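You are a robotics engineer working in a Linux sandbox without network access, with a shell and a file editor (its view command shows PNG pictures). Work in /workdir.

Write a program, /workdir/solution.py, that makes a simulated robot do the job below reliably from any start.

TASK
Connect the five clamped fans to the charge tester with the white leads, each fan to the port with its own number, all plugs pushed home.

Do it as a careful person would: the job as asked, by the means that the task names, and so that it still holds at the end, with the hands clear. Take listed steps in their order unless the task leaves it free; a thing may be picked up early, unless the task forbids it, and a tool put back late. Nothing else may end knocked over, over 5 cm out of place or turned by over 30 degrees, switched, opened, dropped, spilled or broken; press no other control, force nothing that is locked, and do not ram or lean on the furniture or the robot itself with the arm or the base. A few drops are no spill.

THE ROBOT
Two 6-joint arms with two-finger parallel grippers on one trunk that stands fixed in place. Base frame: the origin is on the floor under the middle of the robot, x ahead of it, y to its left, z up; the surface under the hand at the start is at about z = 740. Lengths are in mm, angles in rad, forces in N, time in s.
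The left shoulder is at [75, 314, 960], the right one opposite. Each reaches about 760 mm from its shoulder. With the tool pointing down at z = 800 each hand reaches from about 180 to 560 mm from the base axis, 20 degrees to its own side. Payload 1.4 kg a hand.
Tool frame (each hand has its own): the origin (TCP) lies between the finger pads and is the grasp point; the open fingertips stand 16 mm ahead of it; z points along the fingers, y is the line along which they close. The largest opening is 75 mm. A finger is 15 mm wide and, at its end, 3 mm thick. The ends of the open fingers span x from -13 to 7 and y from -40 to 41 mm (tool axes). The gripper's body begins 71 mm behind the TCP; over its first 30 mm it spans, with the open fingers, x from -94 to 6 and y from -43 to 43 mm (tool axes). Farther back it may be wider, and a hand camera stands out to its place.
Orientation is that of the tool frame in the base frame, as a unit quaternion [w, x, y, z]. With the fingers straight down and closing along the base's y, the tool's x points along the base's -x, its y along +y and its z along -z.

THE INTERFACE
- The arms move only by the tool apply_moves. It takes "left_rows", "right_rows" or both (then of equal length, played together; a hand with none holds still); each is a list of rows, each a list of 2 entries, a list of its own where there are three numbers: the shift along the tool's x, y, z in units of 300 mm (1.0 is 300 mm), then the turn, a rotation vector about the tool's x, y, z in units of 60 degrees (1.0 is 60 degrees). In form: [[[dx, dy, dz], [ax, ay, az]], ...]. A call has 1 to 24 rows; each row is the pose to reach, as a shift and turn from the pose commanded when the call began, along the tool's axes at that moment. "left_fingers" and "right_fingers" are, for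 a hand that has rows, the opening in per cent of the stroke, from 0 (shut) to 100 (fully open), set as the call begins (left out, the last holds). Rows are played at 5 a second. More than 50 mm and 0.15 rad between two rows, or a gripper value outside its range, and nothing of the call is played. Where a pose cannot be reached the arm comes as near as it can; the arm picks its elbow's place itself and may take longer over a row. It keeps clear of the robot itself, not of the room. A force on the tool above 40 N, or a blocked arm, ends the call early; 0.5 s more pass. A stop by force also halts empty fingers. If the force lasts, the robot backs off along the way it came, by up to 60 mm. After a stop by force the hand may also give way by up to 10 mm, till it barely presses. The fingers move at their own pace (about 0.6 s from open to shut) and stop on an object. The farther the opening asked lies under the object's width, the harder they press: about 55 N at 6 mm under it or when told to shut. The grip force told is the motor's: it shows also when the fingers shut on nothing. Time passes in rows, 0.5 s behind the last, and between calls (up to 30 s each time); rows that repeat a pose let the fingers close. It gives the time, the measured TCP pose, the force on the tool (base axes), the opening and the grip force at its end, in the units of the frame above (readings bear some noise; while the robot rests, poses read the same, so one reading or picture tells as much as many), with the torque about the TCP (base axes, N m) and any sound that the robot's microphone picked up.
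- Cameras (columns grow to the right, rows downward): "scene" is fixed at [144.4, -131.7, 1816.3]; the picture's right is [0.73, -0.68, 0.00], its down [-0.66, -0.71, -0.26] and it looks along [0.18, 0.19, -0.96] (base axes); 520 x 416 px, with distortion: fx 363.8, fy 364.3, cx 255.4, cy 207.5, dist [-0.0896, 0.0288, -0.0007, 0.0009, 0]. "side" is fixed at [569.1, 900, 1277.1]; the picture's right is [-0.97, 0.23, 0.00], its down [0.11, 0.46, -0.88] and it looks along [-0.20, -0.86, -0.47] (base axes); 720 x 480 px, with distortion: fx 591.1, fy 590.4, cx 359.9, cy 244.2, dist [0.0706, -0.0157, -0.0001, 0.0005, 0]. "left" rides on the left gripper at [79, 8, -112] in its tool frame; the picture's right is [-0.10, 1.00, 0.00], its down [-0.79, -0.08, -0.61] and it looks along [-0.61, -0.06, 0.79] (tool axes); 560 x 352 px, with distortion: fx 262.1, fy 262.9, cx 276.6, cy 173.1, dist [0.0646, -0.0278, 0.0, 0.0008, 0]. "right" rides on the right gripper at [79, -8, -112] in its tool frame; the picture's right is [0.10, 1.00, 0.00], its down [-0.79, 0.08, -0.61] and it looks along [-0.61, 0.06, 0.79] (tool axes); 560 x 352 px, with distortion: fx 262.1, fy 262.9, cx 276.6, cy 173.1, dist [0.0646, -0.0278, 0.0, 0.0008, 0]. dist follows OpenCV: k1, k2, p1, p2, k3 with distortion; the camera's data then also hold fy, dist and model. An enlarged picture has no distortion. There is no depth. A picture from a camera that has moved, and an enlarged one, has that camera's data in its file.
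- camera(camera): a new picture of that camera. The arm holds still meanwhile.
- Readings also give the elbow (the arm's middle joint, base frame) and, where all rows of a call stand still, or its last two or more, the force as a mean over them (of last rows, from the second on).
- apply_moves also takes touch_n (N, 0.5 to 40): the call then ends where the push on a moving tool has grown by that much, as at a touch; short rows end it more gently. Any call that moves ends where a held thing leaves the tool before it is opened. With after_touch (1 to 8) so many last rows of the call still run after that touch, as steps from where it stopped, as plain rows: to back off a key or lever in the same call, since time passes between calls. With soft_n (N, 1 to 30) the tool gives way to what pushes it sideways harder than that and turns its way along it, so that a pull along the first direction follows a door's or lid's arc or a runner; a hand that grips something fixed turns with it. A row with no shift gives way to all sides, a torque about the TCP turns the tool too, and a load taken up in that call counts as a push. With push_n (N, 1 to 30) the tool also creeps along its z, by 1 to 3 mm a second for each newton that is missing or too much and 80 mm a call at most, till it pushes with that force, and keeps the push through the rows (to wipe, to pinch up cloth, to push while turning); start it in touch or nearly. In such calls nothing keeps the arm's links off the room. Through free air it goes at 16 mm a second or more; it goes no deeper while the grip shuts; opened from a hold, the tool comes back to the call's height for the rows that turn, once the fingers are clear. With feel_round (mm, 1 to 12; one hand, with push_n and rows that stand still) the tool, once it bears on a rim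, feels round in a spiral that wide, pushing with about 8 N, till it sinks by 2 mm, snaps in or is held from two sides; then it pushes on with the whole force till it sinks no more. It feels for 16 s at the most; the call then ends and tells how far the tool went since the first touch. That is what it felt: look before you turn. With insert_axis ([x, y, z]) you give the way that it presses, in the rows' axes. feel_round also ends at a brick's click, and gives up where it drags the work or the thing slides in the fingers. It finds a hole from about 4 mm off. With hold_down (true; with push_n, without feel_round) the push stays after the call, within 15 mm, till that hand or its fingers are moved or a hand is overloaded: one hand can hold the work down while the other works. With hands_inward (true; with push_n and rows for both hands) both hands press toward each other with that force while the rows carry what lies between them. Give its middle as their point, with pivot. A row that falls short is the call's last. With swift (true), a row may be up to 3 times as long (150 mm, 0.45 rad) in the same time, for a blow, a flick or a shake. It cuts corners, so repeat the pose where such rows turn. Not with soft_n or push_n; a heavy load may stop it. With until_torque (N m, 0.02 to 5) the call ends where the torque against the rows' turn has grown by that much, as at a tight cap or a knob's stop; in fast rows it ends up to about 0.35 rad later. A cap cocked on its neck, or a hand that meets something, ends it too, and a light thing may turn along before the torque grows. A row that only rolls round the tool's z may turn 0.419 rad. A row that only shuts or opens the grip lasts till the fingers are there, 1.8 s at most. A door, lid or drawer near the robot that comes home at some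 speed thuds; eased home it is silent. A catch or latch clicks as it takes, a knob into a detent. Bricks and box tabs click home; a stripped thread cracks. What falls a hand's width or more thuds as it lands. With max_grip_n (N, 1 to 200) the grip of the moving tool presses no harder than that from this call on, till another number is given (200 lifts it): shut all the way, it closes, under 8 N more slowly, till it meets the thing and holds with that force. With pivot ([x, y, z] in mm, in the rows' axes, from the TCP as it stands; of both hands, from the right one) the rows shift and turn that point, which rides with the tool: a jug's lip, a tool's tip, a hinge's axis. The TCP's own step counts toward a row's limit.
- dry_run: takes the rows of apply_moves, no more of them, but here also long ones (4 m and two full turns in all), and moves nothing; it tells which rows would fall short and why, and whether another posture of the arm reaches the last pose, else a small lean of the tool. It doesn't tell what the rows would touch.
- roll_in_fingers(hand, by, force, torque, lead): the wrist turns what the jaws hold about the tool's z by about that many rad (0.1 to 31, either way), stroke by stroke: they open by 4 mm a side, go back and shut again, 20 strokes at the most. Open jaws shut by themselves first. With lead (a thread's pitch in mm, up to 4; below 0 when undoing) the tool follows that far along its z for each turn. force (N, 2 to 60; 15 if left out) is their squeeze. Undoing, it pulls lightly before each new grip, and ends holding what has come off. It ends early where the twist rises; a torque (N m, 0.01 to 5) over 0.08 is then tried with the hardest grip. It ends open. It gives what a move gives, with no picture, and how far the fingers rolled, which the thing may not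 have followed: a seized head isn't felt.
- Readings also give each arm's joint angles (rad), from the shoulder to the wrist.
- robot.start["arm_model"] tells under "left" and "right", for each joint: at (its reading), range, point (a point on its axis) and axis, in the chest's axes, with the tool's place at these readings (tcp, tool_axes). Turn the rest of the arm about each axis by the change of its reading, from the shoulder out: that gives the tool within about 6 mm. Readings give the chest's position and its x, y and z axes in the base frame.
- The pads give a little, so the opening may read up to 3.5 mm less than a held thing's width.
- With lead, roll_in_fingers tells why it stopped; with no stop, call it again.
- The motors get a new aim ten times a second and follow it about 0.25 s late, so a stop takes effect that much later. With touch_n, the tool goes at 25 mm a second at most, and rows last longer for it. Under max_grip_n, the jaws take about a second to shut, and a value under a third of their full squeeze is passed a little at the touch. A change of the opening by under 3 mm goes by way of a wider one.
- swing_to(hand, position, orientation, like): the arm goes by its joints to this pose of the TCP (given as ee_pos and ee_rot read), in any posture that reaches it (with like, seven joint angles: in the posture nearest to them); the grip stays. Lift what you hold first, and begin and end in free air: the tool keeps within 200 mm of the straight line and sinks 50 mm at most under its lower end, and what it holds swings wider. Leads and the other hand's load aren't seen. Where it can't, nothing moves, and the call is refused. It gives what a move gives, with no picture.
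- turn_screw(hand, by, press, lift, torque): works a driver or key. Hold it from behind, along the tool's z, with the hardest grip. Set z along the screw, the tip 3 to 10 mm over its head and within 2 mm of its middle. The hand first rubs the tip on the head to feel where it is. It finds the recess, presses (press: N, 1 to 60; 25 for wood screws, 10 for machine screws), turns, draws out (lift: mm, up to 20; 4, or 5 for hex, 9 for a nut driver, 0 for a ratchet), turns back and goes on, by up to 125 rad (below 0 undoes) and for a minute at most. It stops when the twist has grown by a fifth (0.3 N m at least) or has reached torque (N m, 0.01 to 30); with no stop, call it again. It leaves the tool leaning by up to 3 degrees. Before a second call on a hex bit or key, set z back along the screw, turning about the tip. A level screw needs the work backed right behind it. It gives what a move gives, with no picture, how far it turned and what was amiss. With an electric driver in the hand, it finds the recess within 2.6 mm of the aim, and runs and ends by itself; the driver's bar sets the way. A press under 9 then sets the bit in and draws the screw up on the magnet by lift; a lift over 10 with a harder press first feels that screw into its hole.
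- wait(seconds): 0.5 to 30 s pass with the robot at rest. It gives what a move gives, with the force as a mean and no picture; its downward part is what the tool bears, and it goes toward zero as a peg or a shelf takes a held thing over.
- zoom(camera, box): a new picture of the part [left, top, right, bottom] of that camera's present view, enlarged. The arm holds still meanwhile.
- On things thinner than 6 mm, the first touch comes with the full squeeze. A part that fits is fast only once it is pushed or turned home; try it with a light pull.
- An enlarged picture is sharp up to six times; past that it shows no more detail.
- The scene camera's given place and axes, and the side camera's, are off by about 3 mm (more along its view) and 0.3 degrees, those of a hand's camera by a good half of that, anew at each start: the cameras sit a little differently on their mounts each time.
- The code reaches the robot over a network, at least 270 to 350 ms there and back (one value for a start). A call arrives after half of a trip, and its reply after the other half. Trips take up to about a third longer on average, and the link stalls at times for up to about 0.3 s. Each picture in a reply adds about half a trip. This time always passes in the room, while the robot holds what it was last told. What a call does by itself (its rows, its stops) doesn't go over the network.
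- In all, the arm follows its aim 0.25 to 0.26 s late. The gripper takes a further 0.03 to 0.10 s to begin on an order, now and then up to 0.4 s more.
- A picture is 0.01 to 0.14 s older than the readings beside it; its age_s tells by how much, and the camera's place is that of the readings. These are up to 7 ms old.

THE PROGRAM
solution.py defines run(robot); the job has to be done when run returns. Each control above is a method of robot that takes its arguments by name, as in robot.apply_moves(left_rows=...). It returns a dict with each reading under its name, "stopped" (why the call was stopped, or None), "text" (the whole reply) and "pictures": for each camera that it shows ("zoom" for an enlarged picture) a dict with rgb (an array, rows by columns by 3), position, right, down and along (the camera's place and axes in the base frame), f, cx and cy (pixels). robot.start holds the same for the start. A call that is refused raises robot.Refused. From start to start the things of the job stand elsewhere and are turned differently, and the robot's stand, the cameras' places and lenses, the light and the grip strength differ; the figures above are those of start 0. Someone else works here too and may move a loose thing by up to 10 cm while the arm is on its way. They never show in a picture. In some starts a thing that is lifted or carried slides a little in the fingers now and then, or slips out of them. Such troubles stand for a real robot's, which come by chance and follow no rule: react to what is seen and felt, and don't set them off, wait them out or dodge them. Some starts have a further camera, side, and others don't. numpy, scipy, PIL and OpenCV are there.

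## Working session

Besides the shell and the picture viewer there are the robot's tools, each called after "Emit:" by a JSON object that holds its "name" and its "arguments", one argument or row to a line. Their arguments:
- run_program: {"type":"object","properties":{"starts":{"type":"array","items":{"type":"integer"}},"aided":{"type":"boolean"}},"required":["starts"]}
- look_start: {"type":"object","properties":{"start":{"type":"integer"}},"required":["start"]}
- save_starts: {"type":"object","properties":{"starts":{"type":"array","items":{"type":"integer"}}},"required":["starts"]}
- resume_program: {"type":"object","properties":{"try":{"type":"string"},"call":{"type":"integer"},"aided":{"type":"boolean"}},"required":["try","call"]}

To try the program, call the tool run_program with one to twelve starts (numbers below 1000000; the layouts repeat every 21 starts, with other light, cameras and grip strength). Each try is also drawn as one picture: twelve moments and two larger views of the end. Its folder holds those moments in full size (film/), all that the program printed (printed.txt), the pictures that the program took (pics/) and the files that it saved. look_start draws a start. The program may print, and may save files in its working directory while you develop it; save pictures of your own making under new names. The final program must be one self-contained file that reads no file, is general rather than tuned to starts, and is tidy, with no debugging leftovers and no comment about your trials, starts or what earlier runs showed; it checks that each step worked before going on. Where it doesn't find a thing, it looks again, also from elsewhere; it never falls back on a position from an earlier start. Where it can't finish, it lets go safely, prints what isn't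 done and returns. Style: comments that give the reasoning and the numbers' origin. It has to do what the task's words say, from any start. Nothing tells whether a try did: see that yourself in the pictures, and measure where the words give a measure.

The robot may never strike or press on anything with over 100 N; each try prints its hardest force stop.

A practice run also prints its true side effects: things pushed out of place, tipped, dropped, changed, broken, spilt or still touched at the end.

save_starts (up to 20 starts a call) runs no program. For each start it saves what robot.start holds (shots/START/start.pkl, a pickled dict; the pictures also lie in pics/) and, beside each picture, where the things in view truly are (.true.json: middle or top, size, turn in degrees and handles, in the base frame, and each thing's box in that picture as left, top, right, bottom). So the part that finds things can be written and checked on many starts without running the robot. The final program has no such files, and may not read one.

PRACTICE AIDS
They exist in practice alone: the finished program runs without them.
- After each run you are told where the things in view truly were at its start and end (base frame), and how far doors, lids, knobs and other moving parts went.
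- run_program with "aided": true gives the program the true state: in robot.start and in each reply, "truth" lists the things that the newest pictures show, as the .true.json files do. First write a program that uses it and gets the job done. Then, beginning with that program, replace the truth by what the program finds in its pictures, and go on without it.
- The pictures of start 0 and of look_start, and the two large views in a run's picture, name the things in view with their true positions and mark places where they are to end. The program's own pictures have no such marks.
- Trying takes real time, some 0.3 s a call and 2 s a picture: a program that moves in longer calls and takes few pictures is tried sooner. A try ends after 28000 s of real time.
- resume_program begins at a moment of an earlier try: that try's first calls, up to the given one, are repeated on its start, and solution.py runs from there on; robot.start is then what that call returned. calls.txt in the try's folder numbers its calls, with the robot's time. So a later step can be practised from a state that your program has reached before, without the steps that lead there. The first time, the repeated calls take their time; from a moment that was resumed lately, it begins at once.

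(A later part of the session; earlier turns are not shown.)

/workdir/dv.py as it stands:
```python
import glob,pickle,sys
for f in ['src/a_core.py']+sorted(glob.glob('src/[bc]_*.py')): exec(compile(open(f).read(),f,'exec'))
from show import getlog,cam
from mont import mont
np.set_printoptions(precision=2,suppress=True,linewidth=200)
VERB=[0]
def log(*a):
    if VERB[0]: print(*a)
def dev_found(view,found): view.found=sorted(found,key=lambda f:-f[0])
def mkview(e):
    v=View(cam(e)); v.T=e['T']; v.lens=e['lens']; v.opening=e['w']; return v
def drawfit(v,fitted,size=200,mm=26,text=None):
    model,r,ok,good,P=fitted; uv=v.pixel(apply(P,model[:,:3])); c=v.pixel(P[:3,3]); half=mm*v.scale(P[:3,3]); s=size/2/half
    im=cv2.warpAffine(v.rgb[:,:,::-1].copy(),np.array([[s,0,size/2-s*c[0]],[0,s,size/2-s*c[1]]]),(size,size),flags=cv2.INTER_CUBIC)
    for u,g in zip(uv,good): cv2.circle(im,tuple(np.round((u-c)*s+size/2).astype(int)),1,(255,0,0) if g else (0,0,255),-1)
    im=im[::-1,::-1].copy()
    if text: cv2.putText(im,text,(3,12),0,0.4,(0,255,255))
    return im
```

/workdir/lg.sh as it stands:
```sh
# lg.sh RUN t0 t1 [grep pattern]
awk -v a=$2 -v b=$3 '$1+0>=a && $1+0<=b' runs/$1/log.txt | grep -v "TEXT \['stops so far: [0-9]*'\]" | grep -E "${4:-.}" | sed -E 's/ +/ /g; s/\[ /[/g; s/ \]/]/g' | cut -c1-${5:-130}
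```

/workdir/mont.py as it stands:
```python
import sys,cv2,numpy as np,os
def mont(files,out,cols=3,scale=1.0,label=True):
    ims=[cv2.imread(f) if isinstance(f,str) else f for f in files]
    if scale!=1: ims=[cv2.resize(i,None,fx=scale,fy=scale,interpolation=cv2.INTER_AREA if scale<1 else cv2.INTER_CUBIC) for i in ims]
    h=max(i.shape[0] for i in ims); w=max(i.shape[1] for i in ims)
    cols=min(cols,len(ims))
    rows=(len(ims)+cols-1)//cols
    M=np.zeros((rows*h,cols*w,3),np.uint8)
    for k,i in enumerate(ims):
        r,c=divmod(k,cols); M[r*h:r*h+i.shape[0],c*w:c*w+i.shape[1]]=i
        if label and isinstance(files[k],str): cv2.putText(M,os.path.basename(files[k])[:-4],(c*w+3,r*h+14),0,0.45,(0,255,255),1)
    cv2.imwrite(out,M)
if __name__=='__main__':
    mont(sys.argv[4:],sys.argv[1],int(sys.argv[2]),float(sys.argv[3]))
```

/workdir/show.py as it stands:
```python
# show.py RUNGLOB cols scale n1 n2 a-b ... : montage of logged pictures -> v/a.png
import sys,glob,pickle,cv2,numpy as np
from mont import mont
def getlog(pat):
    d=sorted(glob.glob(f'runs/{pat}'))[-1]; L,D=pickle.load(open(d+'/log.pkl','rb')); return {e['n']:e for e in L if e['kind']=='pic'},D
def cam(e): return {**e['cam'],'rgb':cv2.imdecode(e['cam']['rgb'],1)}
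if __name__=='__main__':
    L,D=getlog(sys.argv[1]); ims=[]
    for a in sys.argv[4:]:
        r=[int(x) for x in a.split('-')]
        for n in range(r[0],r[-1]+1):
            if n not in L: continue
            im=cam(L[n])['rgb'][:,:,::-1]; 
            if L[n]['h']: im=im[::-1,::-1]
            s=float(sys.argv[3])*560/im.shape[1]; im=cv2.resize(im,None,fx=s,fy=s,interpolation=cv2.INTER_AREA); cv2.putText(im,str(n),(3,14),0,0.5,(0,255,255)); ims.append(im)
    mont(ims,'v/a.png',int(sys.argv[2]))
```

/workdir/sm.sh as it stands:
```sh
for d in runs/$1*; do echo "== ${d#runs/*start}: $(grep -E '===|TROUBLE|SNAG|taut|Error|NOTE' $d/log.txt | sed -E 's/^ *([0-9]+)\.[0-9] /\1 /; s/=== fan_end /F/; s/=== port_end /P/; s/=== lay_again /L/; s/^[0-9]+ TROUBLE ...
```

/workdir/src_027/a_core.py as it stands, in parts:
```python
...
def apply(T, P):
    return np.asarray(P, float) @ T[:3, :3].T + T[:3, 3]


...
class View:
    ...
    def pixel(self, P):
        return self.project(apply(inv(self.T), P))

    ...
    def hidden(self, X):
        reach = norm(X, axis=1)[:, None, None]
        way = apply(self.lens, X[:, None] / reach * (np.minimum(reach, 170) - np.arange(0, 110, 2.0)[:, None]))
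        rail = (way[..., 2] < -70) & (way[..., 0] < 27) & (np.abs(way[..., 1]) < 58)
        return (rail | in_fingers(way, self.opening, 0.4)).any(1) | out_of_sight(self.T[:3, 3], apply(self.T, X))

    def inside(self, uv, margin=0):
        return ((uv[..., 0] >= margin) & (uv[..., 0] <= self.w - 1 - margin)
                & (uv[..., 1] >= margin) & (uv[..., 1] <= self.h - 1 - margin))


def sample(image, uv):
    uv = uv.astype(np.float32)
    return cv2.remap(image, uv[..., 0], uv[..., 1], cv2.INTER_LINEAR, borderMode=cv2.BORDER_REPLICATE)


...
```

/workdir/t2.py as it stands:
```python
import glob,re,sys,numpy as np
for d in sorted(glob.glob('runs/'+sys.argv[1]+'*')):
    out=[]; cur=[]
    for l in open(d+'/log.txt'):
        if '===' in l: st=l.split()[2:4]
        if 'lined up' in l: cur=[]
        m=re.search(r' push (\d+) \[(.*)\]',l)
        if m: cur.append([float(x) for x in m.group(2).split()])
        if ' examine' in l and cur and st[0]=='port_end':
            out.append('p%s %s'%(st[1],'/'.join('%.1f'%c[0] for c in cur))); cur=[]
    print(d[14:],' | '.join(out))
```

Emit:
{"name": "run_program", "arguments": {
  "starts": [44,43,66,72,56,58,59,60,61,62,65,168]
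}}

```text
start 44: the program ran to its end; ended at 1067 s after 522 calls; force stops 0; side effects: none; picture: runs/028_start44/film.png
truly, at the start (base frame, mm): charging lead middle [379.0, 366.0, 742.0]; wide plug middle [470.0, 385.0, 744.0], turned -91.0 degrees; small plug middle [469.0, 343.0, 744.0], turned -91.0 degrees; charging lead middle [310.0, 306.0, 742.0]; wide plug middle [398.0, 274.0, 744.0], turned -123.0 degrees; small plug middle [375.0, 239.0, 744.0], turned -123.0 degrees; charging lead middle [449.0, 134.0, 742.0]; wide plug middle [530.0, 169.0, 744.0], turned -70.0 degrees; small plug middle [544.0, 129.0, 744.0], turned -70.0 degrees; charging lead middle [422.0, -211.0, 791.0]; wide plug middle [491.0, -208.0, 744.0], turned -120.0 degrees; small plug middle [470.0, -245.0, 744.0], turned -120.0 degrees; charging lead middle [469.0, -375.0, 742.0]; wide plug middle [561.0, -379.0, 744.0], turned -106.0 degrees; small plug middle [550.0, -420.0, 744.0], turned -106.0 degrees
truly, at the end (base frame, mm): charging lead middle [445.0, -49.0, 791.0]; wide plug middle [396.0, -10.0, 786.0], turned -90.0 degrees; small plug middle [563.0, -10.0, 790.0], turned -90.0 degrees; charging lead middle [445.0, 21.0, 792.0]; wide plug middle [396.0, 60.0, 786.0], turned -90.0 degrees; small plug middle [563.0, 60.0, 791.0], turned -90.0 degrees; charging lead middle [434.0, -106.0, 798.0]; wide plug middle [396.0, -80.0, 786.0], turned -90.0 degrees; small plug middle [563.0, -80.0, 790.0], turned -90.0 degrees; charging lead middle [468.0, -259.0, 838.0]; wide plug middle [396.0, -220.0, 786.0], turned -90.0 degrees; small plug middle [563.0, -220.0, 790.0], turned -90.0 degrees; charging lead middle [446.0, -189.0, 792.0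]; wide plug middle [396.0, -150.0, 786.0], turned -90.0 degrees; small plug middle [563.0, -150.0, 790.0], turned -90.0 degrees
All five fans are connected to their ports.

start 43: the program ran to its end; ended at 1042 s after 502 calls; force stops 0; side effects: none; picture: runs/028_start43/film.png
truly, at the start (base frame, mm): charging lead middle [401.0, 508.0, 742.0]; wide plug middle [486.0, 545.0, 744.0], turned -79.0 degrees; small plug middle [494.0, 504.0, 744.0], turned -79.0 degrees; charging lead middle [375.0, 427.0, 742.0]; wide plug middle [468.0, 425.0, 744.0], turned -104.0 degrees; small plug middle [457.0, 384.0, 744.0], turned -104.0 degrees; charging lead middle [485.0, 306.0, 742.0]; wide plug middle [578.0, 304.0, 744.0], turned -105.0 degrees; small plug middle [567.0, 263.0, 744.0], turned -105.0 degrees; charging lead middle [461.0, -159.0, 742.0]; wide plug middle [554.0, -183.0, 744.0], turned -126.0 degrees; small plug middle [529.0, -217.0, 744.0], turned -126.0 degrees; charging lead middle [399.0, -292.0, 742.0]; wide plug middle [492.0, -301.0, 744.0], turned -108.0 degrees; small plug middle [479.0, -340.0, 744.0], turned -108.0 degrees
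truly, at the end (base frame, mm): charging lead middle [446.0, 171.0, 791.0]; wide plug middle [396.0, 210.0, 786.0], turned -90.0 degrees; small plug middle [563.0, 210.0, 791.0], turned -90.0 degrees; charging lead middle [445.0, 101.0, 792.0]; wide plug middle [396.0, 140.0, 786.0], turned -90.0 degrees; small plug middle [563.0, 140.0, 790.0], turned -90.0 degrees; charging lead middle [445.0, 32.0, 792.0]; wide plug middle [396.0, 70.0, 786.0], turned -90.0 degrees; small plug middle [563.0, 70.0, 790.0], turned -90.0 degrees; charging lead middle [448.0, -112.0, 810.0]; wide plug middle [396.0, -70.0, 786.0], turned -89.0 degrees; small plug middle [563.0, -70.0, 790.0], turned -90.0 degrees; charging lead middle [446.0, -40.0, 792.0]; wide plug middle [396.0, 0.0, 786.0], turned -90.0 degrees; small plug middle [563.0, 0.0, 791.0], turned -90.0 degrees
All five fans are connected to their ports.

start 66: the program ran to its end; ended at 1037 s after 496 calls; force stops 0; side effects: none; picture: runs/028_start66/film.png
truly, at the start (base frame, mm): charging lead middle [446.0, 478.0, 742.0]; wide plug middle [536.0, 497.0, 744.0], turned -91.0 degrees; small plug middle [535.0, 455.0, 744.0], turned -91.0 degrees; charging lead middle [416.0, 307.0, 742.0]; wide plug middle [495.0, 355.0, 744.0], turned -72.0 degrees; small plug middle [508.0, 315.0, 744.0], turned -72.0 degrees; charging lead middle [509.0, 256.0, 742.0]; wide plug middle [579.0, 317.0, 744.0], turned -62.0 degrees; small plug middle [599.0, 280.0, 744.0], turned -62.0 degrees; charging lead middle [499.0, -217.0, 742.0]; wide plug middle [585.0, -183.0, 744.0], turned -81.0 degrees; small plug middle [592.0, -224.0, 744.0], turned -81.0 degrees; charging lead middle [377.0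, -314.0, 742.0]; wide plug middle [466.0, -286.0, 744.0], turned -85.0 degrees; small plug middle [469.0, -328.0, 744.0], turned -85.0 degrees
truly, at the end (base frame, mm): charging lead middle [496.0, 121.0, 792.0]; wide plug middle [446.0, 160.0, 786.0], turned -90.0 degrees; small plug middle [613.0, 160.0, 791.0], turned -90.0 degrees; charging lead middle [496.0, 51.0, 792.0]; wide plug middle [446.0, 90.0, 786.0], turned -90.0 degrees; small plug middle [613.0, 90.0, 791.0], turned -90.0 degrees; charging lead middle [495.0, -19.0, 792.0]; wide plug middle [446.0, 20.0, 786.0], turned -90.0 degrees; small plug middle [613.0, 20.0, 790.0], turned -90.0 degrees; charging lead middle [494.0, -159.0, 808.0]; wide plug middle [446.0, -120.0, 786.0], turned -90.0 degrees; small plug middle [613.0, -120.0, 790.0], turned -90.0 degrees; charging lead middle [496.0, -90.0, 793.0]; wide plug middle [446.0, -50.0, 786.0], turned -90.0 degrees; small plug middle [613.0, -50.0, 790.0], turned -90.0 degrees
All five fans are connected to their ports.

start 72: the program ran to its end; ended at 1082 s after 522 calls; force stops 0; side effects: none; picture: runs/028_start72/film.png
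truly, at the start (base frame, mm): charging lead middle [456.0, 349.0, 742.0]; wide plug middle [545.0, 350.0, 744.0], turned -93.0 degrees; small plug middle [542.0, 309.0, 744.0], turned -93.0 degrees; charging lead middle [389.0, 280.0, 742.0]; wide plug middle [477.0, 311.0, 744.0], turned -84.0 degrees; small plug middle [481.0, 269.0, 744.0], turned -84.0 degrees; charging lead middle [308.0, 175.0, 742.0]; wide plug middle [390.0, 192.0, 744.0], turned -79.0 degrees; small plug middle [402.0, 155.0, 744.0], turned -82.0 degrees; charging lead middle [387.0, -250.0, 742.0]; wide plug middle [480.0, -238.0, 744.0], turned -96.0 degrees; small plug middle [474.0, -280.0, 744.0], turned -96.0 degrees; charging lead middle [251.0, -419.0, 742.0]; wide plug middle [338.0, -386.0, 744.0], turned -82.0 degrees; small plug middle [343.0, -428.0, 744.0], turned -82.0 degrees
truly, at the end (base frame, mm): charging lead middle [396.0, 76.0, 791.0]; wide plug middle [346.0, 110.0, 786.0], turned -90.0 degrees; small plug middle [513.0, 110.0, 790.0], turned -90.0 degrees; charging lead middle [398.0, 0.0, 792.0]; wide plug middle [346.0, 40.0, 786.0], turned -90.0 degrees; small plug middle [513.0, 40.0, 791.0], turned -90.0 degrees; charging lead middle [398.0, -58.0, 791.0]; wide plug middle [346.0, -30.0, 786.0], turned -90.0 degrees; small plug middle [513.0, -30.0, 790.0], turned -90.0 degrees; charging lead middle [394.0, -208.0, 808.0]; wide plug middle [346.0, -170.0, 786.0], turned -90.0 degrees; small plug middle [513.0, -170.0, 790.0], turned -90.0 degrees; charging lead middle [395.0, -139.0, 792.0]; wide plug middle [346.0, -100.0, 786.0], turned -90.0 degrees; small plug middle [513.0, -100.0, 790.0], turned -90.0 degrees
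All five fans are connected to their ports.

start 56: the program ran to its end; ended at 1117 s after 584 calls; force stops 0; side effects: none; picture: runs/028_start56/film.png
truly, at the start (base frame, mm): charging lead middle [461.0, 259.0, 742.0]; wide plug middle [552.0, 241.0, 744.0], turned -114.0 degrees; small plug middle [535.0, 203.0, 744.0], turned -114.0 degrees; charging lead middle [370.0, 285.0, 743.0]; wide plug middle [461.0, 267.0, 745.0], turned -113.0 degrees; small plug middle [443.0, 229.0, 744.0], turned -115.0 degrees; charging lead middle [324.0, 132.0, 743.0]; wide plug middle [409.0, 169.0, 744.0], turned -79.0 degrees; small plug middle [417.0, 128.0, 744.0], turned -79.0 degrees; charging lead middle [388.0, -334.0, 742.0]; wide plug middle [469.0, -287.0, 744.0], turned -73.0 degrees; small plug middle [481.0, -328.0, 744.0], turned -73.0 degrees; charging lead middle [433.0, -503.0, 742.0]; wide plug middle [496.0, -434.0, 744.0], turned -55.0 degrees; small plug middle [519.0, -469.0, 744.0], turned -55.0 degrees; label feeder middle [521.0, 760.0, 777.0], turned -90.0 degrees
truly, at the end (base frame, mm): charging lead middle [395.0, -49.0, 792.0]; wide plug middle [346.0, -10.0, 786.0], turned -90.0 degrees; small plug middle [513.0, -10.0, 790.0], turned -90.0 degrees; charging lead middle [396.0, 21.0, 791.0]; wide plug middle [346.0, 60.0, 786.0], turned -90.0 degrees; small plug middle [513.0, 60.0, 790.0], turned -90.0 degrees; charging lead middle [396.0, -119.0, 791.0]; wide plug middle [346.0, -80.0, 786.0], turned -90.0 degrees; small plug middle [513.0, -80.0, 790.0], turned -90.0 degrees; charging lead middle [396.0, -261.0, 807.0]; wide plug middle [346.0, -220.0, 786.0], turned -90.0 degrees; small plug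 middle [513.0, -220.0, 790.0], turned -90.0 degrees; charging lead middle [395.0, -189.0, 792.0]; wide plug middle [346.0, -150.0, 786.0], turned -90.0 degrees; small plug middle [513.0, -150.0, 790.0], turned -90.0 degrees; label feeder middle [521.0, 760.0, 777.0], turned -90.0 degrees
All five fans are connected to their ports.

start 58: the program ran to its end; ended at 1095 s after 525 calls; force stops 0; side effects: none; picture: runs/028_start58/film.png
truly, at the start (base frame, mm): charging lead middle [472.0, 516.0, 742.0]; wide plug middle [565.0, 516.0, 744.0], turned -103.0 degrees; small plug middle [555.0, 475.0, 744.0], turned -103.0 degrees; charging lead middle [525.0, 436.0, 742.0]; wide plug middle [609.0, 395.0, 744.0], turned -129.0 degrees; small plug middle [582.0, 363.0, 744.0], turned -129.0 degrees; charging lead middle [467.0, 275.0, 742.0]; wide plug middle [553.0, 240.0, 744.0], turned -125.0 degrees; small plug middle [529.0, 206.0, 744.0], turned -125.0 degrees; charging lead middle [425.0, -224.0, 742.0]; wide plug middle [489.0, -156.0, 745.0], turned -56.0 degrees; small plug middle [512.0, -191.0, 744.0], turned -56.0 degrees; charging lead middle [559.0, -152.0, 742.0]; wide plug middle [647.0, -144.0, 744.0], turned -99.0 degrees; small plug middle [640.0, -185.0, 744.0], turned -99.0 degrees
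truly, at the end (base frame, mm): charging lead middle [445.0, 171.0, 792.0]; wide plug middle [396.0, 210.0, 786.0], turned -90.0 degrees; small plug middle [563.0, 210.0, 791.0], turned -90.0 degrees; charging lead middle [445.0, 101.0, 792.0]; wide plug middle [396.0, 140.0, 786.0], turned -90.0 degrees; small plug middle [563.0, 140.0, 790.0], turned -90.0 degrees; charging lead middle [446.0, 31.0, 793.0]; wide plug middle [396.0, 70.0, 786.0], turned -90.0 degrees; small plug middle [563.0, 70.0, 791.0], turned -90.0 degrees; charging lead middle [445.0, -109.0, 811.0]; wide plug middle [396.0, -70.0, 786.0], turned -90.0 degrees; small plug middle [563.0, -70.0, 790.0], turned -90.0 degrees; charging lead middle [447.0, -41.0, 794.0]; wide plug middle [396.0, 0.0, 786.0], turned -90.0 degrees; small plug middle [563.0, 0.0, 791.0], turned -90.0 degrees
All five fans are connected to their ports.

start 59: the program ran to its end; ended at 1122 s after 537 calls; force stops 0; side effects: none; picture: runs/028_start59/film.png
truly, at the start (base frame, mm): charging lead middle [419.0, 371.0, 742.0]; wide plug middle [491.0, 423.0, 744.0], turned -58.0 degrees; small plug middle [513.0, 387.0, 744.0], turned -58.0 degrees; charging lead middle [274.0, 307.0, 742.0]; wide plug middle [364.0, 331.0, 744.0], turned -88.0 degrees; small plug middle [365.0, 289.0, 744.0], turned -88.0 degrees; charging lead middle [461.0, 272.0, 742.0]; wide plug middle [544.0, 231.0, 744.0], turned -129.0 degrees; small plug middle [518.0, 199.0, 744.0], turned -129.0 degrees; charging lead middle [424.0, -176.0, 742.0]; wide plug middle [502.0, -218.0, 744.0], turned -124.0 degrees; small plug middle [478.0, -252.0, 744.0], turned -124.0 degrees; charging lead middle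 [397.0, -324.0, 742.0]; wide plug middle [486.0, -297.0, 744.0], turned -86.0 degrees; small plug middle [489.0, -339.0, 744.0], turned -86.0 degrees
truly, at the end (base frame, mm): charging lead middle [393.0, 4.0, 793.0]; wide plug middle [346.0, 40.0, 786.0], turned -90.0 degrees; small plug middle [513.0, 40.0, 790.0], turned -90.0 degrees; charging lead middle [396.0, 71.0, 791.0]; wide plug middle [346.0, 110.0, 786.0], turned -89.0 degrees; small plug middle [513.0, 110.0, 791.0], turned -90.0 degrees; charging lead middle [396.0, -69.0, 792.0]; wide plug middle [346.0, -30.0, 786.0], turned -90.0 degrees; small plug middle [513.0, -30.0, 791.0], turned -90.0 degrees; charging lead middle [391.0, -209.0, 806.0]; wide plug middle [346.0, -170.0, 786.0], turned -90.0 degrees; small plug middle [513.0, -170.0, 790.0], turned -90.0 degrees; charging lead middle [396.0, -140.0, 793.0]; wide plug middle [346.0, -100.0, 786.0], turned -90.0 degrees; small plug middle [513.0, -100.0, 791.0], turned -90.0 degrees
All five fans are connected to their ports.

start 60: the program ran to its end; ended at 1060 s after 527 calls; force stops 0; side effects: none; picture: runs/028_start60/film.png
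truly, at the start (base frame, mm): charging lead middle [478.0, 309.0, 746.0]; wide plug middle [553.0, 362.0, 744.0], turned -70.0 degrees; small plug middle [567.0, 323.0, 744.0], turned -70.0 degrees; charging lead middle [352.0, 301.0, 742.0]; wide plug middle [439.0, 332.0, 744.0], turned -84.0 degrees; small plug middle [444.0, 290.0, 744.0], turned -84.0 degrees; charging lead middle [503.0, 233.0, 742.0]; wide plug middle [589.0, 200.0, 744.0], turned -124.0 degrees; small plug middle [566.0, 165.0, 744.0], turned -124.0 degrees; charging lead middle [452.0, -278.0, 742.0]; wide plug middle [546.0, -259.0, 744.0], turned -106.0 degrees; small plug middle [534.0, -299.0, 744.0], turned -106.0 degrees; charging lead middle [295.0, -469.0, 742.0]; wide plug middle [383.0, -438.0, 744.0], turned -84.0 degrees; small plug middle [387.0, -480.0, 744.0], turned -84.0 degrees
truly, at the end (base frame, mm): charging lead middle [447.0, -51.0, 794.0]; wide plug middle [396.0, -10.0, 786.0], turned -90.0 degrees; small plug middle [563.0, -10.0, 791.0], turned -90.0 degrees; charging lead middle [446.0, 21.0, 792.0]; wide plug middle [396.0, 60.0, 786.0], turned -90.0 degrees; small plug middle [563.0, 60.0, 791.0], turned -90.0 degrees; charging lead middle [445.0, -119.0, 791.0]; wide plug middle [396.0, -80.0, 786.0], turned -90.0 degrees; small plug middle [563.0, -80.0, 790.0], turned -90.0 degrees; charging lead middle [451.0, -264.0, 804.0]; wide plug middle [396.0, -220.0, 786.0], turned -90.0 degrees; small plug middle [563.0, -220.0, 790.0], turned -90.0 degrees; charging lead middle [446.0, -190.0, 793.0]; wide plug middle [396.0, -150.0, 786.0], turned -90.0 degrees; small plug middle [563.0, -150.0, 790.0], turned -90.0 degrees
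All five fans are connected to their ports.

start 61: the program ran to its end; ended at 1063 s after 522 calls; force stops 0; side effects: none; picture: runs/028_start61/film.png
truly, at the start (base frame, mm): charging lead middle [325.0, 310.0, 742.0]; wide plug middle [404.0, 359.0, 744.0], turned -71.0 degrees; small plug middle [417.0, 319.0, 744.0], turned -71.0 degrees; charging lead middle [566.0, 191.0, 742.0]; wide plug middle [631.0, 201.0, 744.0], turned -56.0 degrees; small plug middle [654.0, 166.0, 744.0], turned -56.0 degrees; charging lead middle [448.0, 135.0, 742.0]; wide plug middle [530.0, 179.0, 744.0], turned -75.0 degrees; small plug middle [541.0, 139.0, 744.0], turned -75.0 degrees; charging lead middle [365.0, -363.0, 742.0]; wide plug middle [446.0, -317.0, 744.0], turned -74.0 degrees; small plug middle [457.0, -358.0, 744.0], turned -74.0 degrees; charging lead middle [502.0, -383.0, 742.0]; wide plug middle [594.0, -358.0, 744.0], turned -94.0 degrees; small plug middle [591.0, -400.0, 744.0], turned -94.0 degrees
truly, at the end (base frame, mm): charging lead middle [445.0, 20.0, 799.0]; wide plug middle [396.0, 60.0, 786.0], turned -90.0 degrees; small plug middle [563.0, 60.0, 791.0], turned -90.0 degrees; charging lead middle [435.0, 12.0, 790.0]; wide plug middle [396.0, -10.0, 786.0], turned -90.0 degrees; small plug middle [563.0, -10.0, 790.0], turned -90.0 degrees; charging lead middle [445.0, -119.0, 791.0]; wide plug middle [396.0, -80.0, 786.0], turned -90.0 degrees; small plug middle [563.0, -80.0, 790.0], turned -90.0 degrees; charging lead middle [446.0, -189.0, 792.0]; wide plug middle [396.0, -150.0, 786.0], turned -90.0 degrees; small plug middle [563.0, -150.0, 790.0], turned -90.0 degrees; charging lead middle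 [447.0, -261.0, 808.0]; wide plug middle [396.0, -220.0, 786.0], turned -90.0 degrees; small plug middle [563.0, -220.0, 790.0], turned -90.0 degrees
All five fans are connected to their ports.

start 62: the program ran to its end; ended at 1389 s after 674 calls; force stops 0; side effects: none; picture: runs/028_start62/film.png
truly, at the start (base frame, mm): charging lead middle [404.0, 376.0, 742.0]; wide plug middle [488.0, 417.0, 744.0], turned -77.0 degrees; small plug middle [497.0, 376.0, 744.0], turned -77.0 degrees; charging lead middle [523.0, 320.0, 742.0]; wide plug middle [615.0, 303.0, 744.0], turned -114.0 degrees; small plug middle [598.0, 264.0, 744.0], turned -114.0 degrees; charging lead middle [386.0, 178.0, 742.0]; wide plug middle [474.0, 207.0, 744.0], turned -85.0 degrees; small plug middle [478.0, 165.0, 744.0], turned -85.0 degrees; charging lead middle [411.0, -351.0, 742.0]; wide plug middle [502.0, -329.0, 744.0], turned -89.0 degrees; small plug middle [502.0, -371.0, 744.0], turned -89.0 degrees; charging lead middle [530.0, -399.0, 742.0]; wide plug middle [609.0, -347.0, 744.0], turned -72.0 degrees; small plug middle [621.0, -387.0, 744.0], turned -72.0 degrees
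truly, at the end (base frame, mm): charging lead middle [495.0, 21.0, 792.0]; wide plug middle [446.0, 60.0, 786.0], turned -90.0 degrees; small plug middle [613.0, 60.0, 790.0], turned -90.0 degrees; charging lead middle [494.0, -48.0, 792.0]; wide plug middle [446.0, -10.0, 786.0], turned -91.0 degrees; small plug middle [613.0, -10.0, 790.0], turned -90.0 degrees; charging lead middle [496.0, -121.0, 796.0]; wide plug middle [446.0, -80.0, 786.0], turned -90.0 degrees; small plug middle [613.0, -80.0, 791.0], turned -90.0 degrees; charging lead middle [495.0, -190.0, 796.0]; wide plug middle [446.0, -150.0, 786.0], turned -90.0 degrees; small plug middle [613.0, -150.0, 791.0], turned -90.0 degrees; charging lead middle [498.0, -264.0, 807.0]; wide plug middle [446.0, -220.0, 786.0], turned -90.0 degrees; small plug middle [613.0, -220.0, 790.0], turned -90.0 degrees
All five fans are connected to their ports.

start 65: the program ran to its end; ended at 1193 s after 617 calls; force stops 0; side effects: none; picture: runs/028_start65/film.png
truly, at the start (base frame, mm): charging lead middle [379.0, 366.0, 742.0]; wide plug middle [470.0, 385.0, 744.0], turned -91.0 degrees; small plug middle [469.0, 343.0, 744.0], turned -91.0 degrees; charging lead middle [310.0, 306.0, 742.0]; wide plug middle [398.0, 274.0, 744.0], turned -123.0 degrees; small plug middle [375.0, 239.0, 744.0], turned -123.0 degrees; charging lead middle [449.0, 134.0, 742.0]; wide plug middle [530.0, 169.0, 744.0], turned -70.0 degrees; small plug middle [544.0, 129.0, 744.0], turned -70.0 degrees; charging lead middle [422.0, -211.0, 791.0]; wide plug middle [491.0, -208.0, 744.0], turned -120.0 degrees; small plug middle [470.0, -245.0, 744.0], turned -120.0 degrees; charging lead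 middle [469.0, -375.0, 742.0]; wide plug middle [561.0, -379.0, 744.0], turned -106.0 degrees; small plug middle [550.0, -420.0, 744.0], turned -106.0 degrees
truly, at the end (base frame, mm): charging lead middle [446.0, -49.0, 791.0]; wide plug middle [396.0, -10.0, 786.0], turned -90.0 degrees; small plug middle [563.0, -10.0, 790.0], turned -90.0 degrees; charging lead middle [446.0, 21.0, 792.0]; wide plug middle [396.0, 60.0, 786.0], turned -90.0 degrees; small plug middle [563.0, 60.0, 791.0], turned -90.0 degrees; charging lead middle [442.0, -116.0, 793.0]; wide plug middle [396.0, -80.0, 786.0], turned -90.0 degrees; small plug middle [563.0, -80.0, 790.0], turned -90.0 degrees; charging lead middle [468.0, -256.0, 841.0]; wide plug middle [396.0, -220.0, 786.0], turned -90.0 degrees; small plug middle [563.0, -220.0, 790.0], turned -90.0 degrees; charging lead middle [446.0, -190.0, 794.0]; wide plug middle [396.0, -150.0, 786.0], turned -90.0 degrees; small plug middle [563.0, -150.0, 790.0], turned -90.0 degrees
All five fans are connected to their ports.

start 168: the program ran to its end; ended at 1132 s after 567 calls; force stops 0; side effects: none; picture: runs/028_start168/film.png
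truly, at the start (base frame, mm): charging lead middle [543.0, 265.0, 742.0]; wide plug middle [603.0, 335.0, 744.0], turned -54.0 degrees; small plug middle [628.0, 301.0, 744.0], turned -54.0 degrees; charging lead middle [449.0, 347.0, 742.0]; wide plug middle [538.0, 374.0, 744.0], turned -86.0 degrees; small plug middle [541.0, 332.0, 744.0], turned -86.0 degrees; charging lead middle [355.0, 238.0, 742.0]; wide plug middle [424.0, 300.0, 744.0], turned -61.0 degrees; small plug middle [444.0, 263.0, 744.0], turned -61.0 degrees; charging lead middle [437.0, -157.0, 757.0]; wide plug middle [464.0, -85.0, 744.0], turned -104.0 degrees; small plug middle [455.0, -125.0, 745.0], turned -104.0 degrees; charging lead middle [521.0, -167.0, 742.0]; wide plug middle [610.0, -195.0, 744.0], turned -121.0 degrees; small plug middle [588.0, -231.0, 744.0], turned -121.0 degrees
truly, at the end (base frame, mm): charging lead middle [451.0, 127.0, 784.0]; wide plug middle [396.0, 160.0, 786.0], turned -90.0 degrees; small plug middle [563.0, 160.0, 791.0], turned -90.0 degrees; charging lead middle [445.0, 51.0, 792.0]; wide plug middle [396.0, 90.0, 786.0], turned -90.0 degrees; small plug middle [563.0, 90.0, 790.0], turned -90.0 degrees; charging lead middle [446.0, -19.0, 791.0]; wide plug middle [396.0, 20.0, 786.0], turned -89.0 degrees; small plug middle [563.0, 20.0, 790.0], turned -90.0 degrees; charging lead middle [456.0, -144.0, 778.0]; wide plug middle [396.0, -120.0, 786.0], turned -90.0 degrees; small plug middle [563.0, -120.0, 791.0], turned -90.0 degrees; charging lead middle [446.0, -89.0, 791.0]; wide plug middle [396.0, -50.0, 786.0], turned -90.0 degrees; small plug middle [563.0, -50.0, 790.0], turned -90.0 degrees
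All five fans are connected to their ports.
```

```bash
cd /workdir; cp -r src src_028; sh sm.sh 028 50 600; python3 t2.py 028 | tail -15
```

```text
== 168: 5 F5;102 P5;203 F4;304 P4;400 F3;530 P3;617 F2;715 P2;800 F1;898 P1;!fingers stopped at 1.4 mm, which is not a wide pl;*proud 1;933 L1;1014 P1;
== 43: 5 F5;122 P5;228 F4;337 P4;435 F3;556 P3;640 F2;738 P2;824 F1;920 P1;
== 44: 6 F5;100 P5;208 F4;312 P4;401 F3;522 P3;623 F2;732 P2;833 F1;945 P1;
== 56: 5 F5;132 P5;236 F4;345 P4;439 F3;582 P3;695 F2;800 P2;888 F1;994 P1;
== 58: 5 F5;123 P5;220 F4;338 P4;431 F3;555 P3;!stopped in row 8 (left hand): the held thing left;594 P3;683 F2;788 P2;878 F1;975 P1;
== 59: 5 F5;127 P5;230 F4;348 P4;435 F3;566 P3;669 F2;770 P2;863 F1;992 P1;
== 60: 5 F5;120 P5;212 F4;326 P4;411 F3;538 P3;634 F2;732 P2;817 F1;937 P1;
== 61: 5 F5;127 P5;222 F4;327 P4;417 F3;550 P3;641 F2;741 P2;829 F1;939 P1;
== 62: 5 F5;124 P5;227 F4;331 P4;424 F3;*not square;534 F3;!something is in the way of the hand ;570 F3;*not square;647 F3;!something is in the way of the hand ;680 F3;*not square;753 F3;848 P3;956 F2;1060 P2;1151 F1;1269 P1;
== 65: 5 F5;105 P5;!plug does not sit squarely in the fingers ;191 P5;288 F4;396 P4;491 F3;616 P3;734 F2;839 P2;938 F1;1061 P1;
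== 66: 7 F5;121 P5;212 F4;332 P4;424 F3;544 P3;631 F2;729 P2;817 F1;914 P1;
== 72: 7 F5;125 P5;219 F4;331 P4;428 F3;558 P3;652 F2;757 P2;854 F1;953 P1;
168 p5 3.2/4.1/5.5/10.5/10.8 | p4 3.2/3.7/5.5/5.6/10.7/10.0 | p3 3.1/5.0/5.3/10.4/10.6 | p2 4.5/5.7/7.2/11.4/11.6 | p1 2.3/3.4/3.9/5.1/8.1 | p1 2.8/4.1/5.1/9.2/9.5
43 p5 3.3/4.9/6.2/10.3/10.7 | p4 3.6/4.6/6.5/10.6/11.7 | p3 4.7/6.2/7.6/12.0/12.3 | p2 3.9/5.8/6.9/11.3/11.6 | p1 3.9/5.4/6.5/11.0/11.3
44 p5 2.7/4.3/5.8/9.7/10.0 | p4 4.1/6.1/11.1/12.0/11.3 | p3 4.3/5.3/4.8/9.8/9.4 | p2 2.0/7.1/11.7/12.0/12.2 | p1 3.4/6.0/7.0/11.4/12.1
56 p5 4.8/6.9/8.8/13.4/13.9 | p4 4.2/5.9/7.0/11.3/11.5 | p3 3.3/4.0/5.7/10.1/9.7 | p2 4.2/5.1/6.4/10.6/10.8 | p1 3.6/3.9/6.0/10.4/10.5
58 p5 2.2/4.1/4.7/8.9/9.3 | p4 3.1/4.9/6.1/5.5/9.9/9.4 | p3 2.1/3.1/3.9/7.8 | p3 3.6/4.5/5.7/10.5/11.3 | p2 3.0/4.6/5.6/9.9/10.1 | p1 2.5/4.2/5.1/9.5/9.5
59 p5 3.8/5.4/6.9/11.1/11.2 | p4 3.9/4.9/6.8/11.7/12.0 | p3 2.2/4.3/9.1/10.2/10.2 | p2 0.9/2.5/3.3/7.8/8.4 | p1 6.3/9.2/10.8/14.8/15.1
60 p5 2.8/3.6/5.1/9.9/10.1 | p4 2.9/4.2/4.9/9.6/10.1 | p3 3.9/5.8/10.4/11.1/10.9 | p2 5.1/6.3/11.7/11.2/10.7 | p1 3.7/5.6/6.4/10.6/11.3
61 p5 3.3/4.6/6.3/10.2/10.6 | p4 3.3/5.2/5.9/10.4/10.6 | p3 2.8/4.7/11.4/11.3/12.2 | p2 4.9/5.4/6.9/10.6/10.0 | p1 3.9/5.6/6.5/10.9/11.5
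62 p5 3.3/5.4/10.4/10.6/10.8 | p4 5.1/7.6/7.9/12.1/12.5 | p3 3.8/7.1/7.4/11.3/11.2 | p2 3.4/6.2/6.3/10.2/10.6 | p1 4.2/6.9/7.0/11.4/11.7
65 p5 2.8/3.7/4.7/8.8 | p5 2.8/4.1/5.2/9.3/9.6 | p4 5.6/8.4/9.5/13.6/14.0 | p3 2.4/6.9/10.7/11.0/11.2 | p2 5.4/8.1/10.2/12.4/14.3 | p1 3.6/4.5/5.7/10.6/11.2
66 p5 3.9/5.7/6.4/10.9/11.1 | p4 2.7/4.1/3.7/9.5/10.4 | p3 4.3/10.3/10.6/10.6/10.7 | p2 3.2/4.9/5.6/10.4/10.7 | p1 3.9/5.7/7.0/11.1/11.3
72 p5 3.3/4.5/6.1/10.1/10.5 | p4 3.6/5.3/6.6/11.1/11.3 | p3 2.3/5.0/5.8/9.6/10.2 | p2 2.9/4.0/5.4/9.9/10.1 | p1 2.7/4.2/4.9/9.3/9.6
```

View /workdir/runs/028_start65/film.png

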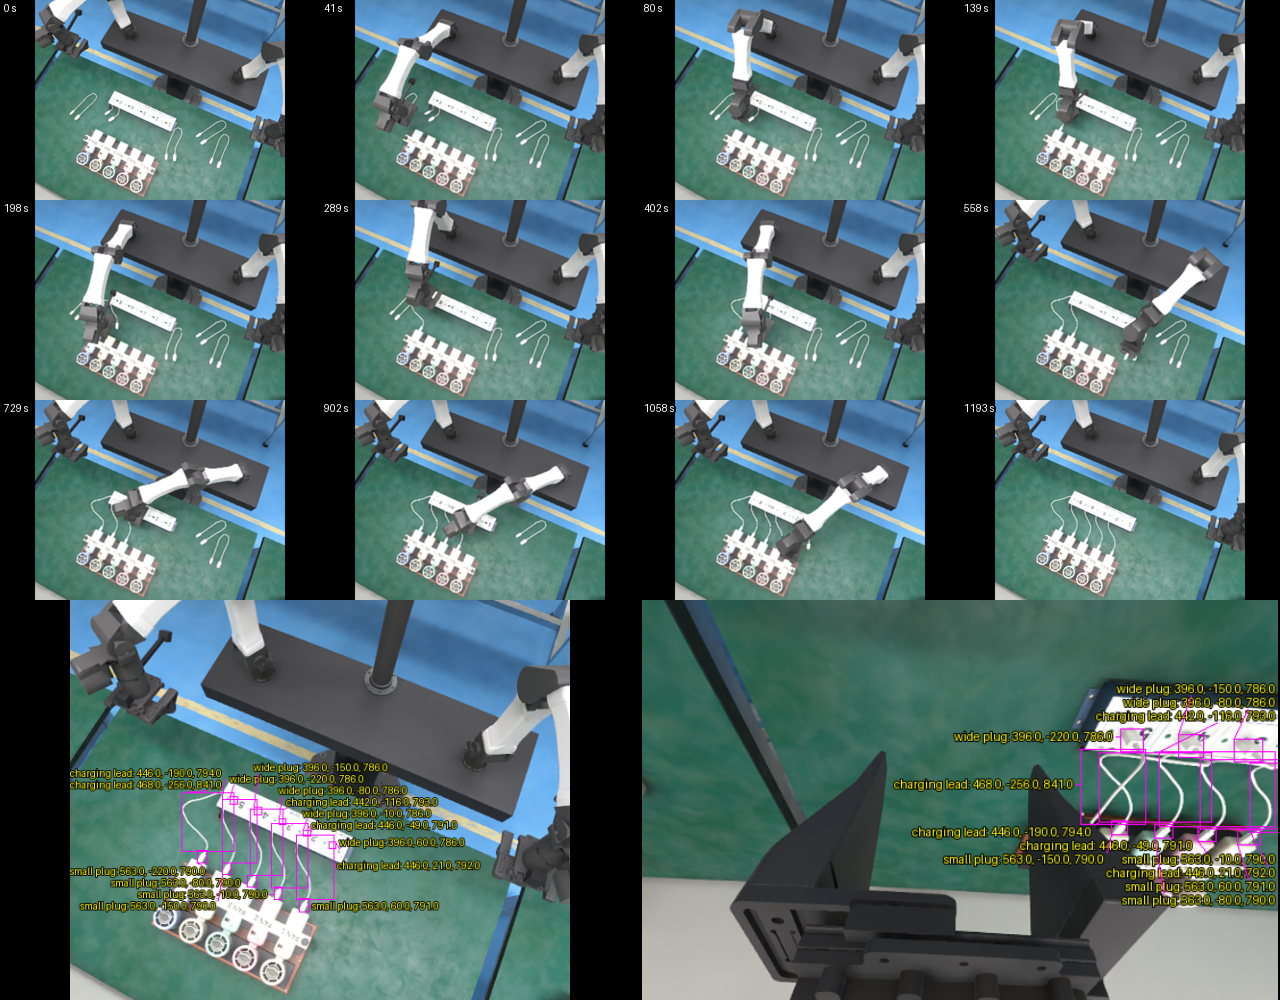

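```bash
cd /workdir && cat > t13.py <<'E'
from dv import *
seen={}
for run in sorted(glob.glob('runs/02[578]_*'))[::-1]:
    k=int(run.split('start')[1])%21
    if k not in seen: seen[k]=run
rows=[]
for k in sorted(seen):
    L,D=getlog(seen[k][5:])
    strips=[]
    for x0,x1,z in ((250,226,37),(14,-14,0)):
        X,Y=np.meshgrid(np.linspace(x0,x1,30),np.linspace(185,-185,480),indexing='ij')
        P=np.stack([X,Y,z+0*X],-1); acc=[]
        es=[e for e in L.values() if e['h'] and e['cam']['f']<300]
        for e in es[::2]:
            v=mkview(e); uv=v.pixel(P); ok=v.inside(uv)&(apply(inv(v.T),P)[...,2]>30)
            if ok.mean()<.2: continue
            sub=(P[::6,::6]+[0,0,14*(z>0)+1]).reshape(-1,3)
            hid=v.hidden(apply(inv(v.T),sub)).reshape(5,80); hid=ndi.binary_dilation(hid,iterations=2)
            ok&=~np.kron(hid,np.ones((6,6))).astype(bool)
            g=sample(v.gray,uv); g[~ok]=np.nan; acc.append(g)
        strips.append(np.nan_to_num(np.nanmedian(acc,0)))
    im=cv2.cvtColor(np.vstack(strips+[np.zeros((6,480))]).astype(np.uint8),cv2.COLOR_GRAY2BGR); cv2.putText(im,str(k),(0,40),0,.45,(0,0,255),2); rows.append(im)
mont(rows,'v/a.png',3)
E
python3 -W ignore t13.py
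```

```text
(no output)
```

View /workdir/v/a.png

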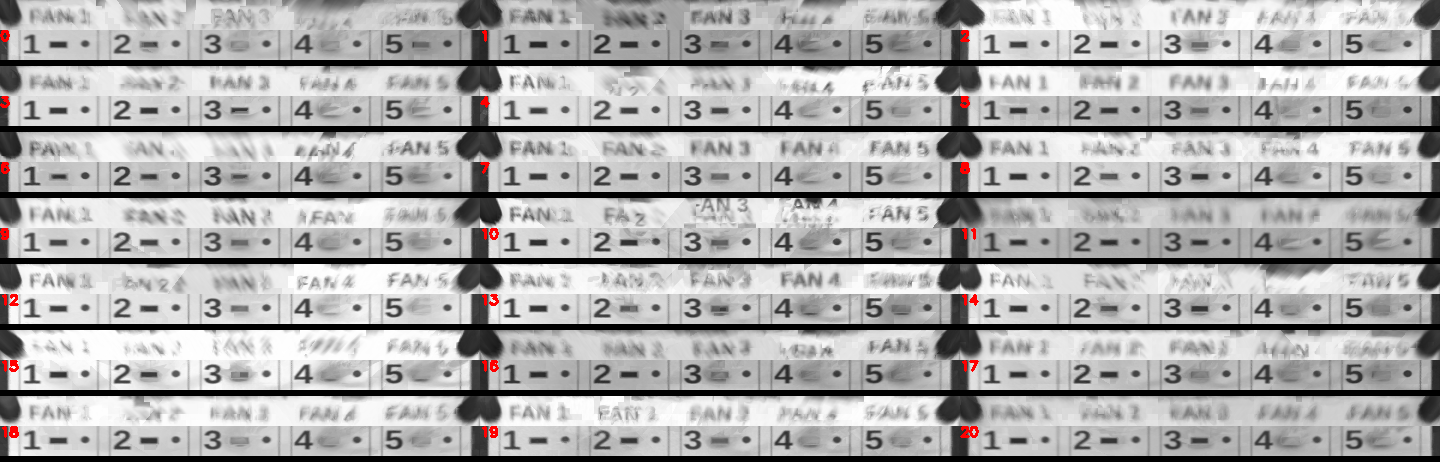

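```bash
cd /workdir && sed -i 's/(250,226,37)/(250,226,41.5)/; s/,(14,-14,0))/,)/; s/14\*(z>0)/10*(z>0)/; s/(0,40),0,.45/(0,20),0,.45/; s/es\[::2\]/es/' t13.py && python3 -W ignore t13.py
```

```text
(no output)
```

View /workdir/v/a.png

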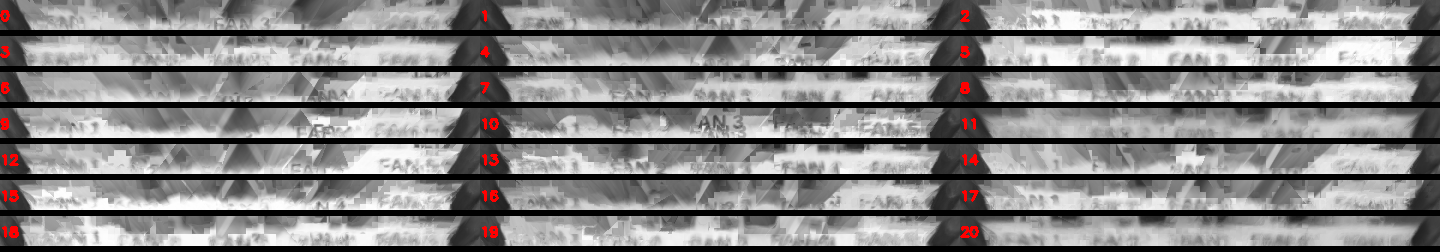

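```bash
cd /workdir && sed -i 's/(250,226,41.5)/(256,230,34.5)/; s/10\*(z>0)/17*(z>0)/' t13.py && python3 -W ignore t13.py
```

```text
(no output)
```

View /workdir/v/a.png

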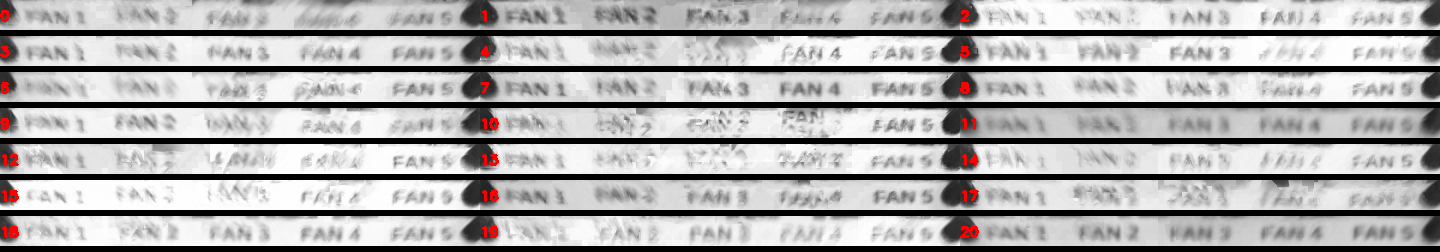

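```bash
cd /workdir && sh lg.sh 028_start58 555 690 'take|miss|gripped|hold|pivot|lined|push|TROUB|TEXT|===' 170; echo; sh lg.sh 028_start65 105 290 'take|miss|gripped|hold|pivot|lined|push|TROUB|TEXT|===' 170
```

```text
 555.6 === port_end 3
 563.5 take wide(103.2 51.6 -25.9|h11 p-19 r-0|1.00) (False, 28, 1, 32.2, 0)
 572.0 take wide(103.6 51.0 -26.2|h11 p-19 r-0|0.99) (False, 28, 1, 32.2, 0)
 578.2 miss -0.29 [-0. 0.2 1.]
 580.4 gripped 15.10
 583.0 TEXT ['stopped in row 8 (left hand): the held thing left the tool; the commanded pose is now the measured one']
 584.1 TROUBLE stopped in row 8 (left hand): the held thing left the tool; the commanded pose is now the measured one 
 594.4 === port_end 3
 603.2 take wide(102.1 53.6 -25.6|h14 p-20 r-0|1.00) (False, 28, 1, 32.2, 0)
 613.3 take wide(102.8 53.7 -26.1|h14 p-19 r0|1.00) (False, 28, 1, 32.2, 0)
 619.6 miss -0.53 [0. -0.8 1.2]
 621.8 gripped 15.10
 624.3 hold wide(102.7 53.3 2.8|h14 p-19 r0|0.87) [-6.5 -0. 13.7] 47.03 was [-6.4 0. 13.9] 47.12 corner [-1.6 -0.1 4.7]
 636.7 pivot 1.40 55.03 [-1.2 -0.3 -10.7]
 639.4 pivot 1.67 61.03 [-1.3 -0.2 -9.2]
 642.4 pivot 2.10 74.03 [-1.5 -0.1 -8.6]
 645.1 pivot 2.15 83.03 [-1.5 -0.4 -8.5]
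 649.0 hold wide(-80.1 36.1 25.2|h3 p-82 r3|0.84) [-1.9 -0. 14.1] 82.46 was [-0.3 -0.1 14.9] 83.03 corner [-3.1 -0.1 3.9]
 656.6 lined up [-1.4 -0.1 0.7] 0
 660.5 push 3 [3.6 -0.7 0.6]
 662.4 push 6 [4.5 -1. 1.3]
 665.6 push 9 [5.7 -0.6 0.8]
 669.5 TEXT ['heard: snap']
 669.5 push 13 [10.5 -0.8 1.3]
 674.0 push 16 [11.3 -0.2 1.6]
 683.4 === fan_end 2

 105.2 === port_end 5
 119.1 take wide(97.0 -129.3 -30.5|h-24 p0 r0|1.00) (False, 28, 1, 32.2, 0)
 131.7 take wide(96.7 -132.4 -30.5|h-17 p-1 r-0|1.00) (False, 28, 1, 27.2, 0)
 138.5 miss -0.58 [-0.4 1.2 1.]
 140.7 gripped 15.10
 143.1 hold wide(107.0 -135.2 -2.1|h-15 p1 r0|0.68) [-11.2 0.3 22.9] 27.09 was [-6.5 0. 17.7] 27.75 corner [-3.5 0.4 16.1]
 158.4 pivot 1.40 37.09 [-1.1 -0.2 -8.7]
 160.8 pivot 1.55 56.09 [-1.1 0.9 -11.5]
 164.3 pivot 1.27 82.09 [-1.4 -3.3 -9.6]
 168.1 hold wide(-6.4 -212.1 8.7|h89 p-60 r-0|0.51) [-6.9 0.4 30.] 60.37 was [-2.4 0.4 26.4] 82.09 corner [-4.2 0.4 20.1]
 168.1 TROUBLE the plug does not sit squarely in the fingers 
 191.3 === port_end 5
 203.1 take wide(114.3 -86.5 -30.6|h26 p-0 r0|1.00) (False, 28, 1, 32.2, 0)
 210.9 take wide(114.7 -86.5 -31.3|h26 p-0 r0|1.00) (False, 28, 1, 32.2, 0)
 216.6 miss 0.61 [0.5 0.3 1.]
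 218.8 gripped 14.60
 221.2 hold wide(116.0 -85.5 -0.7|h26 p0 r-1|0.73) [-5. 0.1 16.7] 28.37 was [-5.3 -0. 17.2] 28.11 corner [2.6 0.1 9.7]
 234.0 pivot 1.40 36.37 [-1.2 -0.9 -5.8]
 236.5 pivot 1.65 41.37 [-1.1 -2. -6.5]
 238.9 pivot 2.04 48.37 [-1. -1.4 -6.6]
 241.6 pivot 2.33 61.37 [-1.2 -0.9 -7.6]
 244.6 pivot 2.35 79.37 [-1.4 -0.6 -8.2]
 247.0 pivot 2.11 88.37 [-1.2 -1.3 -7.9]
 251.1 hold wide(-6.2 -225.1 19.4|h-110 p-88 r-21|1.00) [6.1 0.1 19.7] 92.11 was [4.8 0.1 19.8] 88.36 corner [3.2 0. 9.8]
 261.6 lined up [-2. 0.1 1.6] 0
 265.8 push 3 [2.8 -0.1 0.4]
 267.7 push 6 [4.1 0.2 0.3]
 270.9 push 9 [5.2 -0.4 0.]
 274.7 TEXT ['heard: snap']
 274.7 push 13 [9.3 -0.3 0.4]
 279.2 push 16 [9.6 -0. 0.4]
 288.4 === fan_end 4
```

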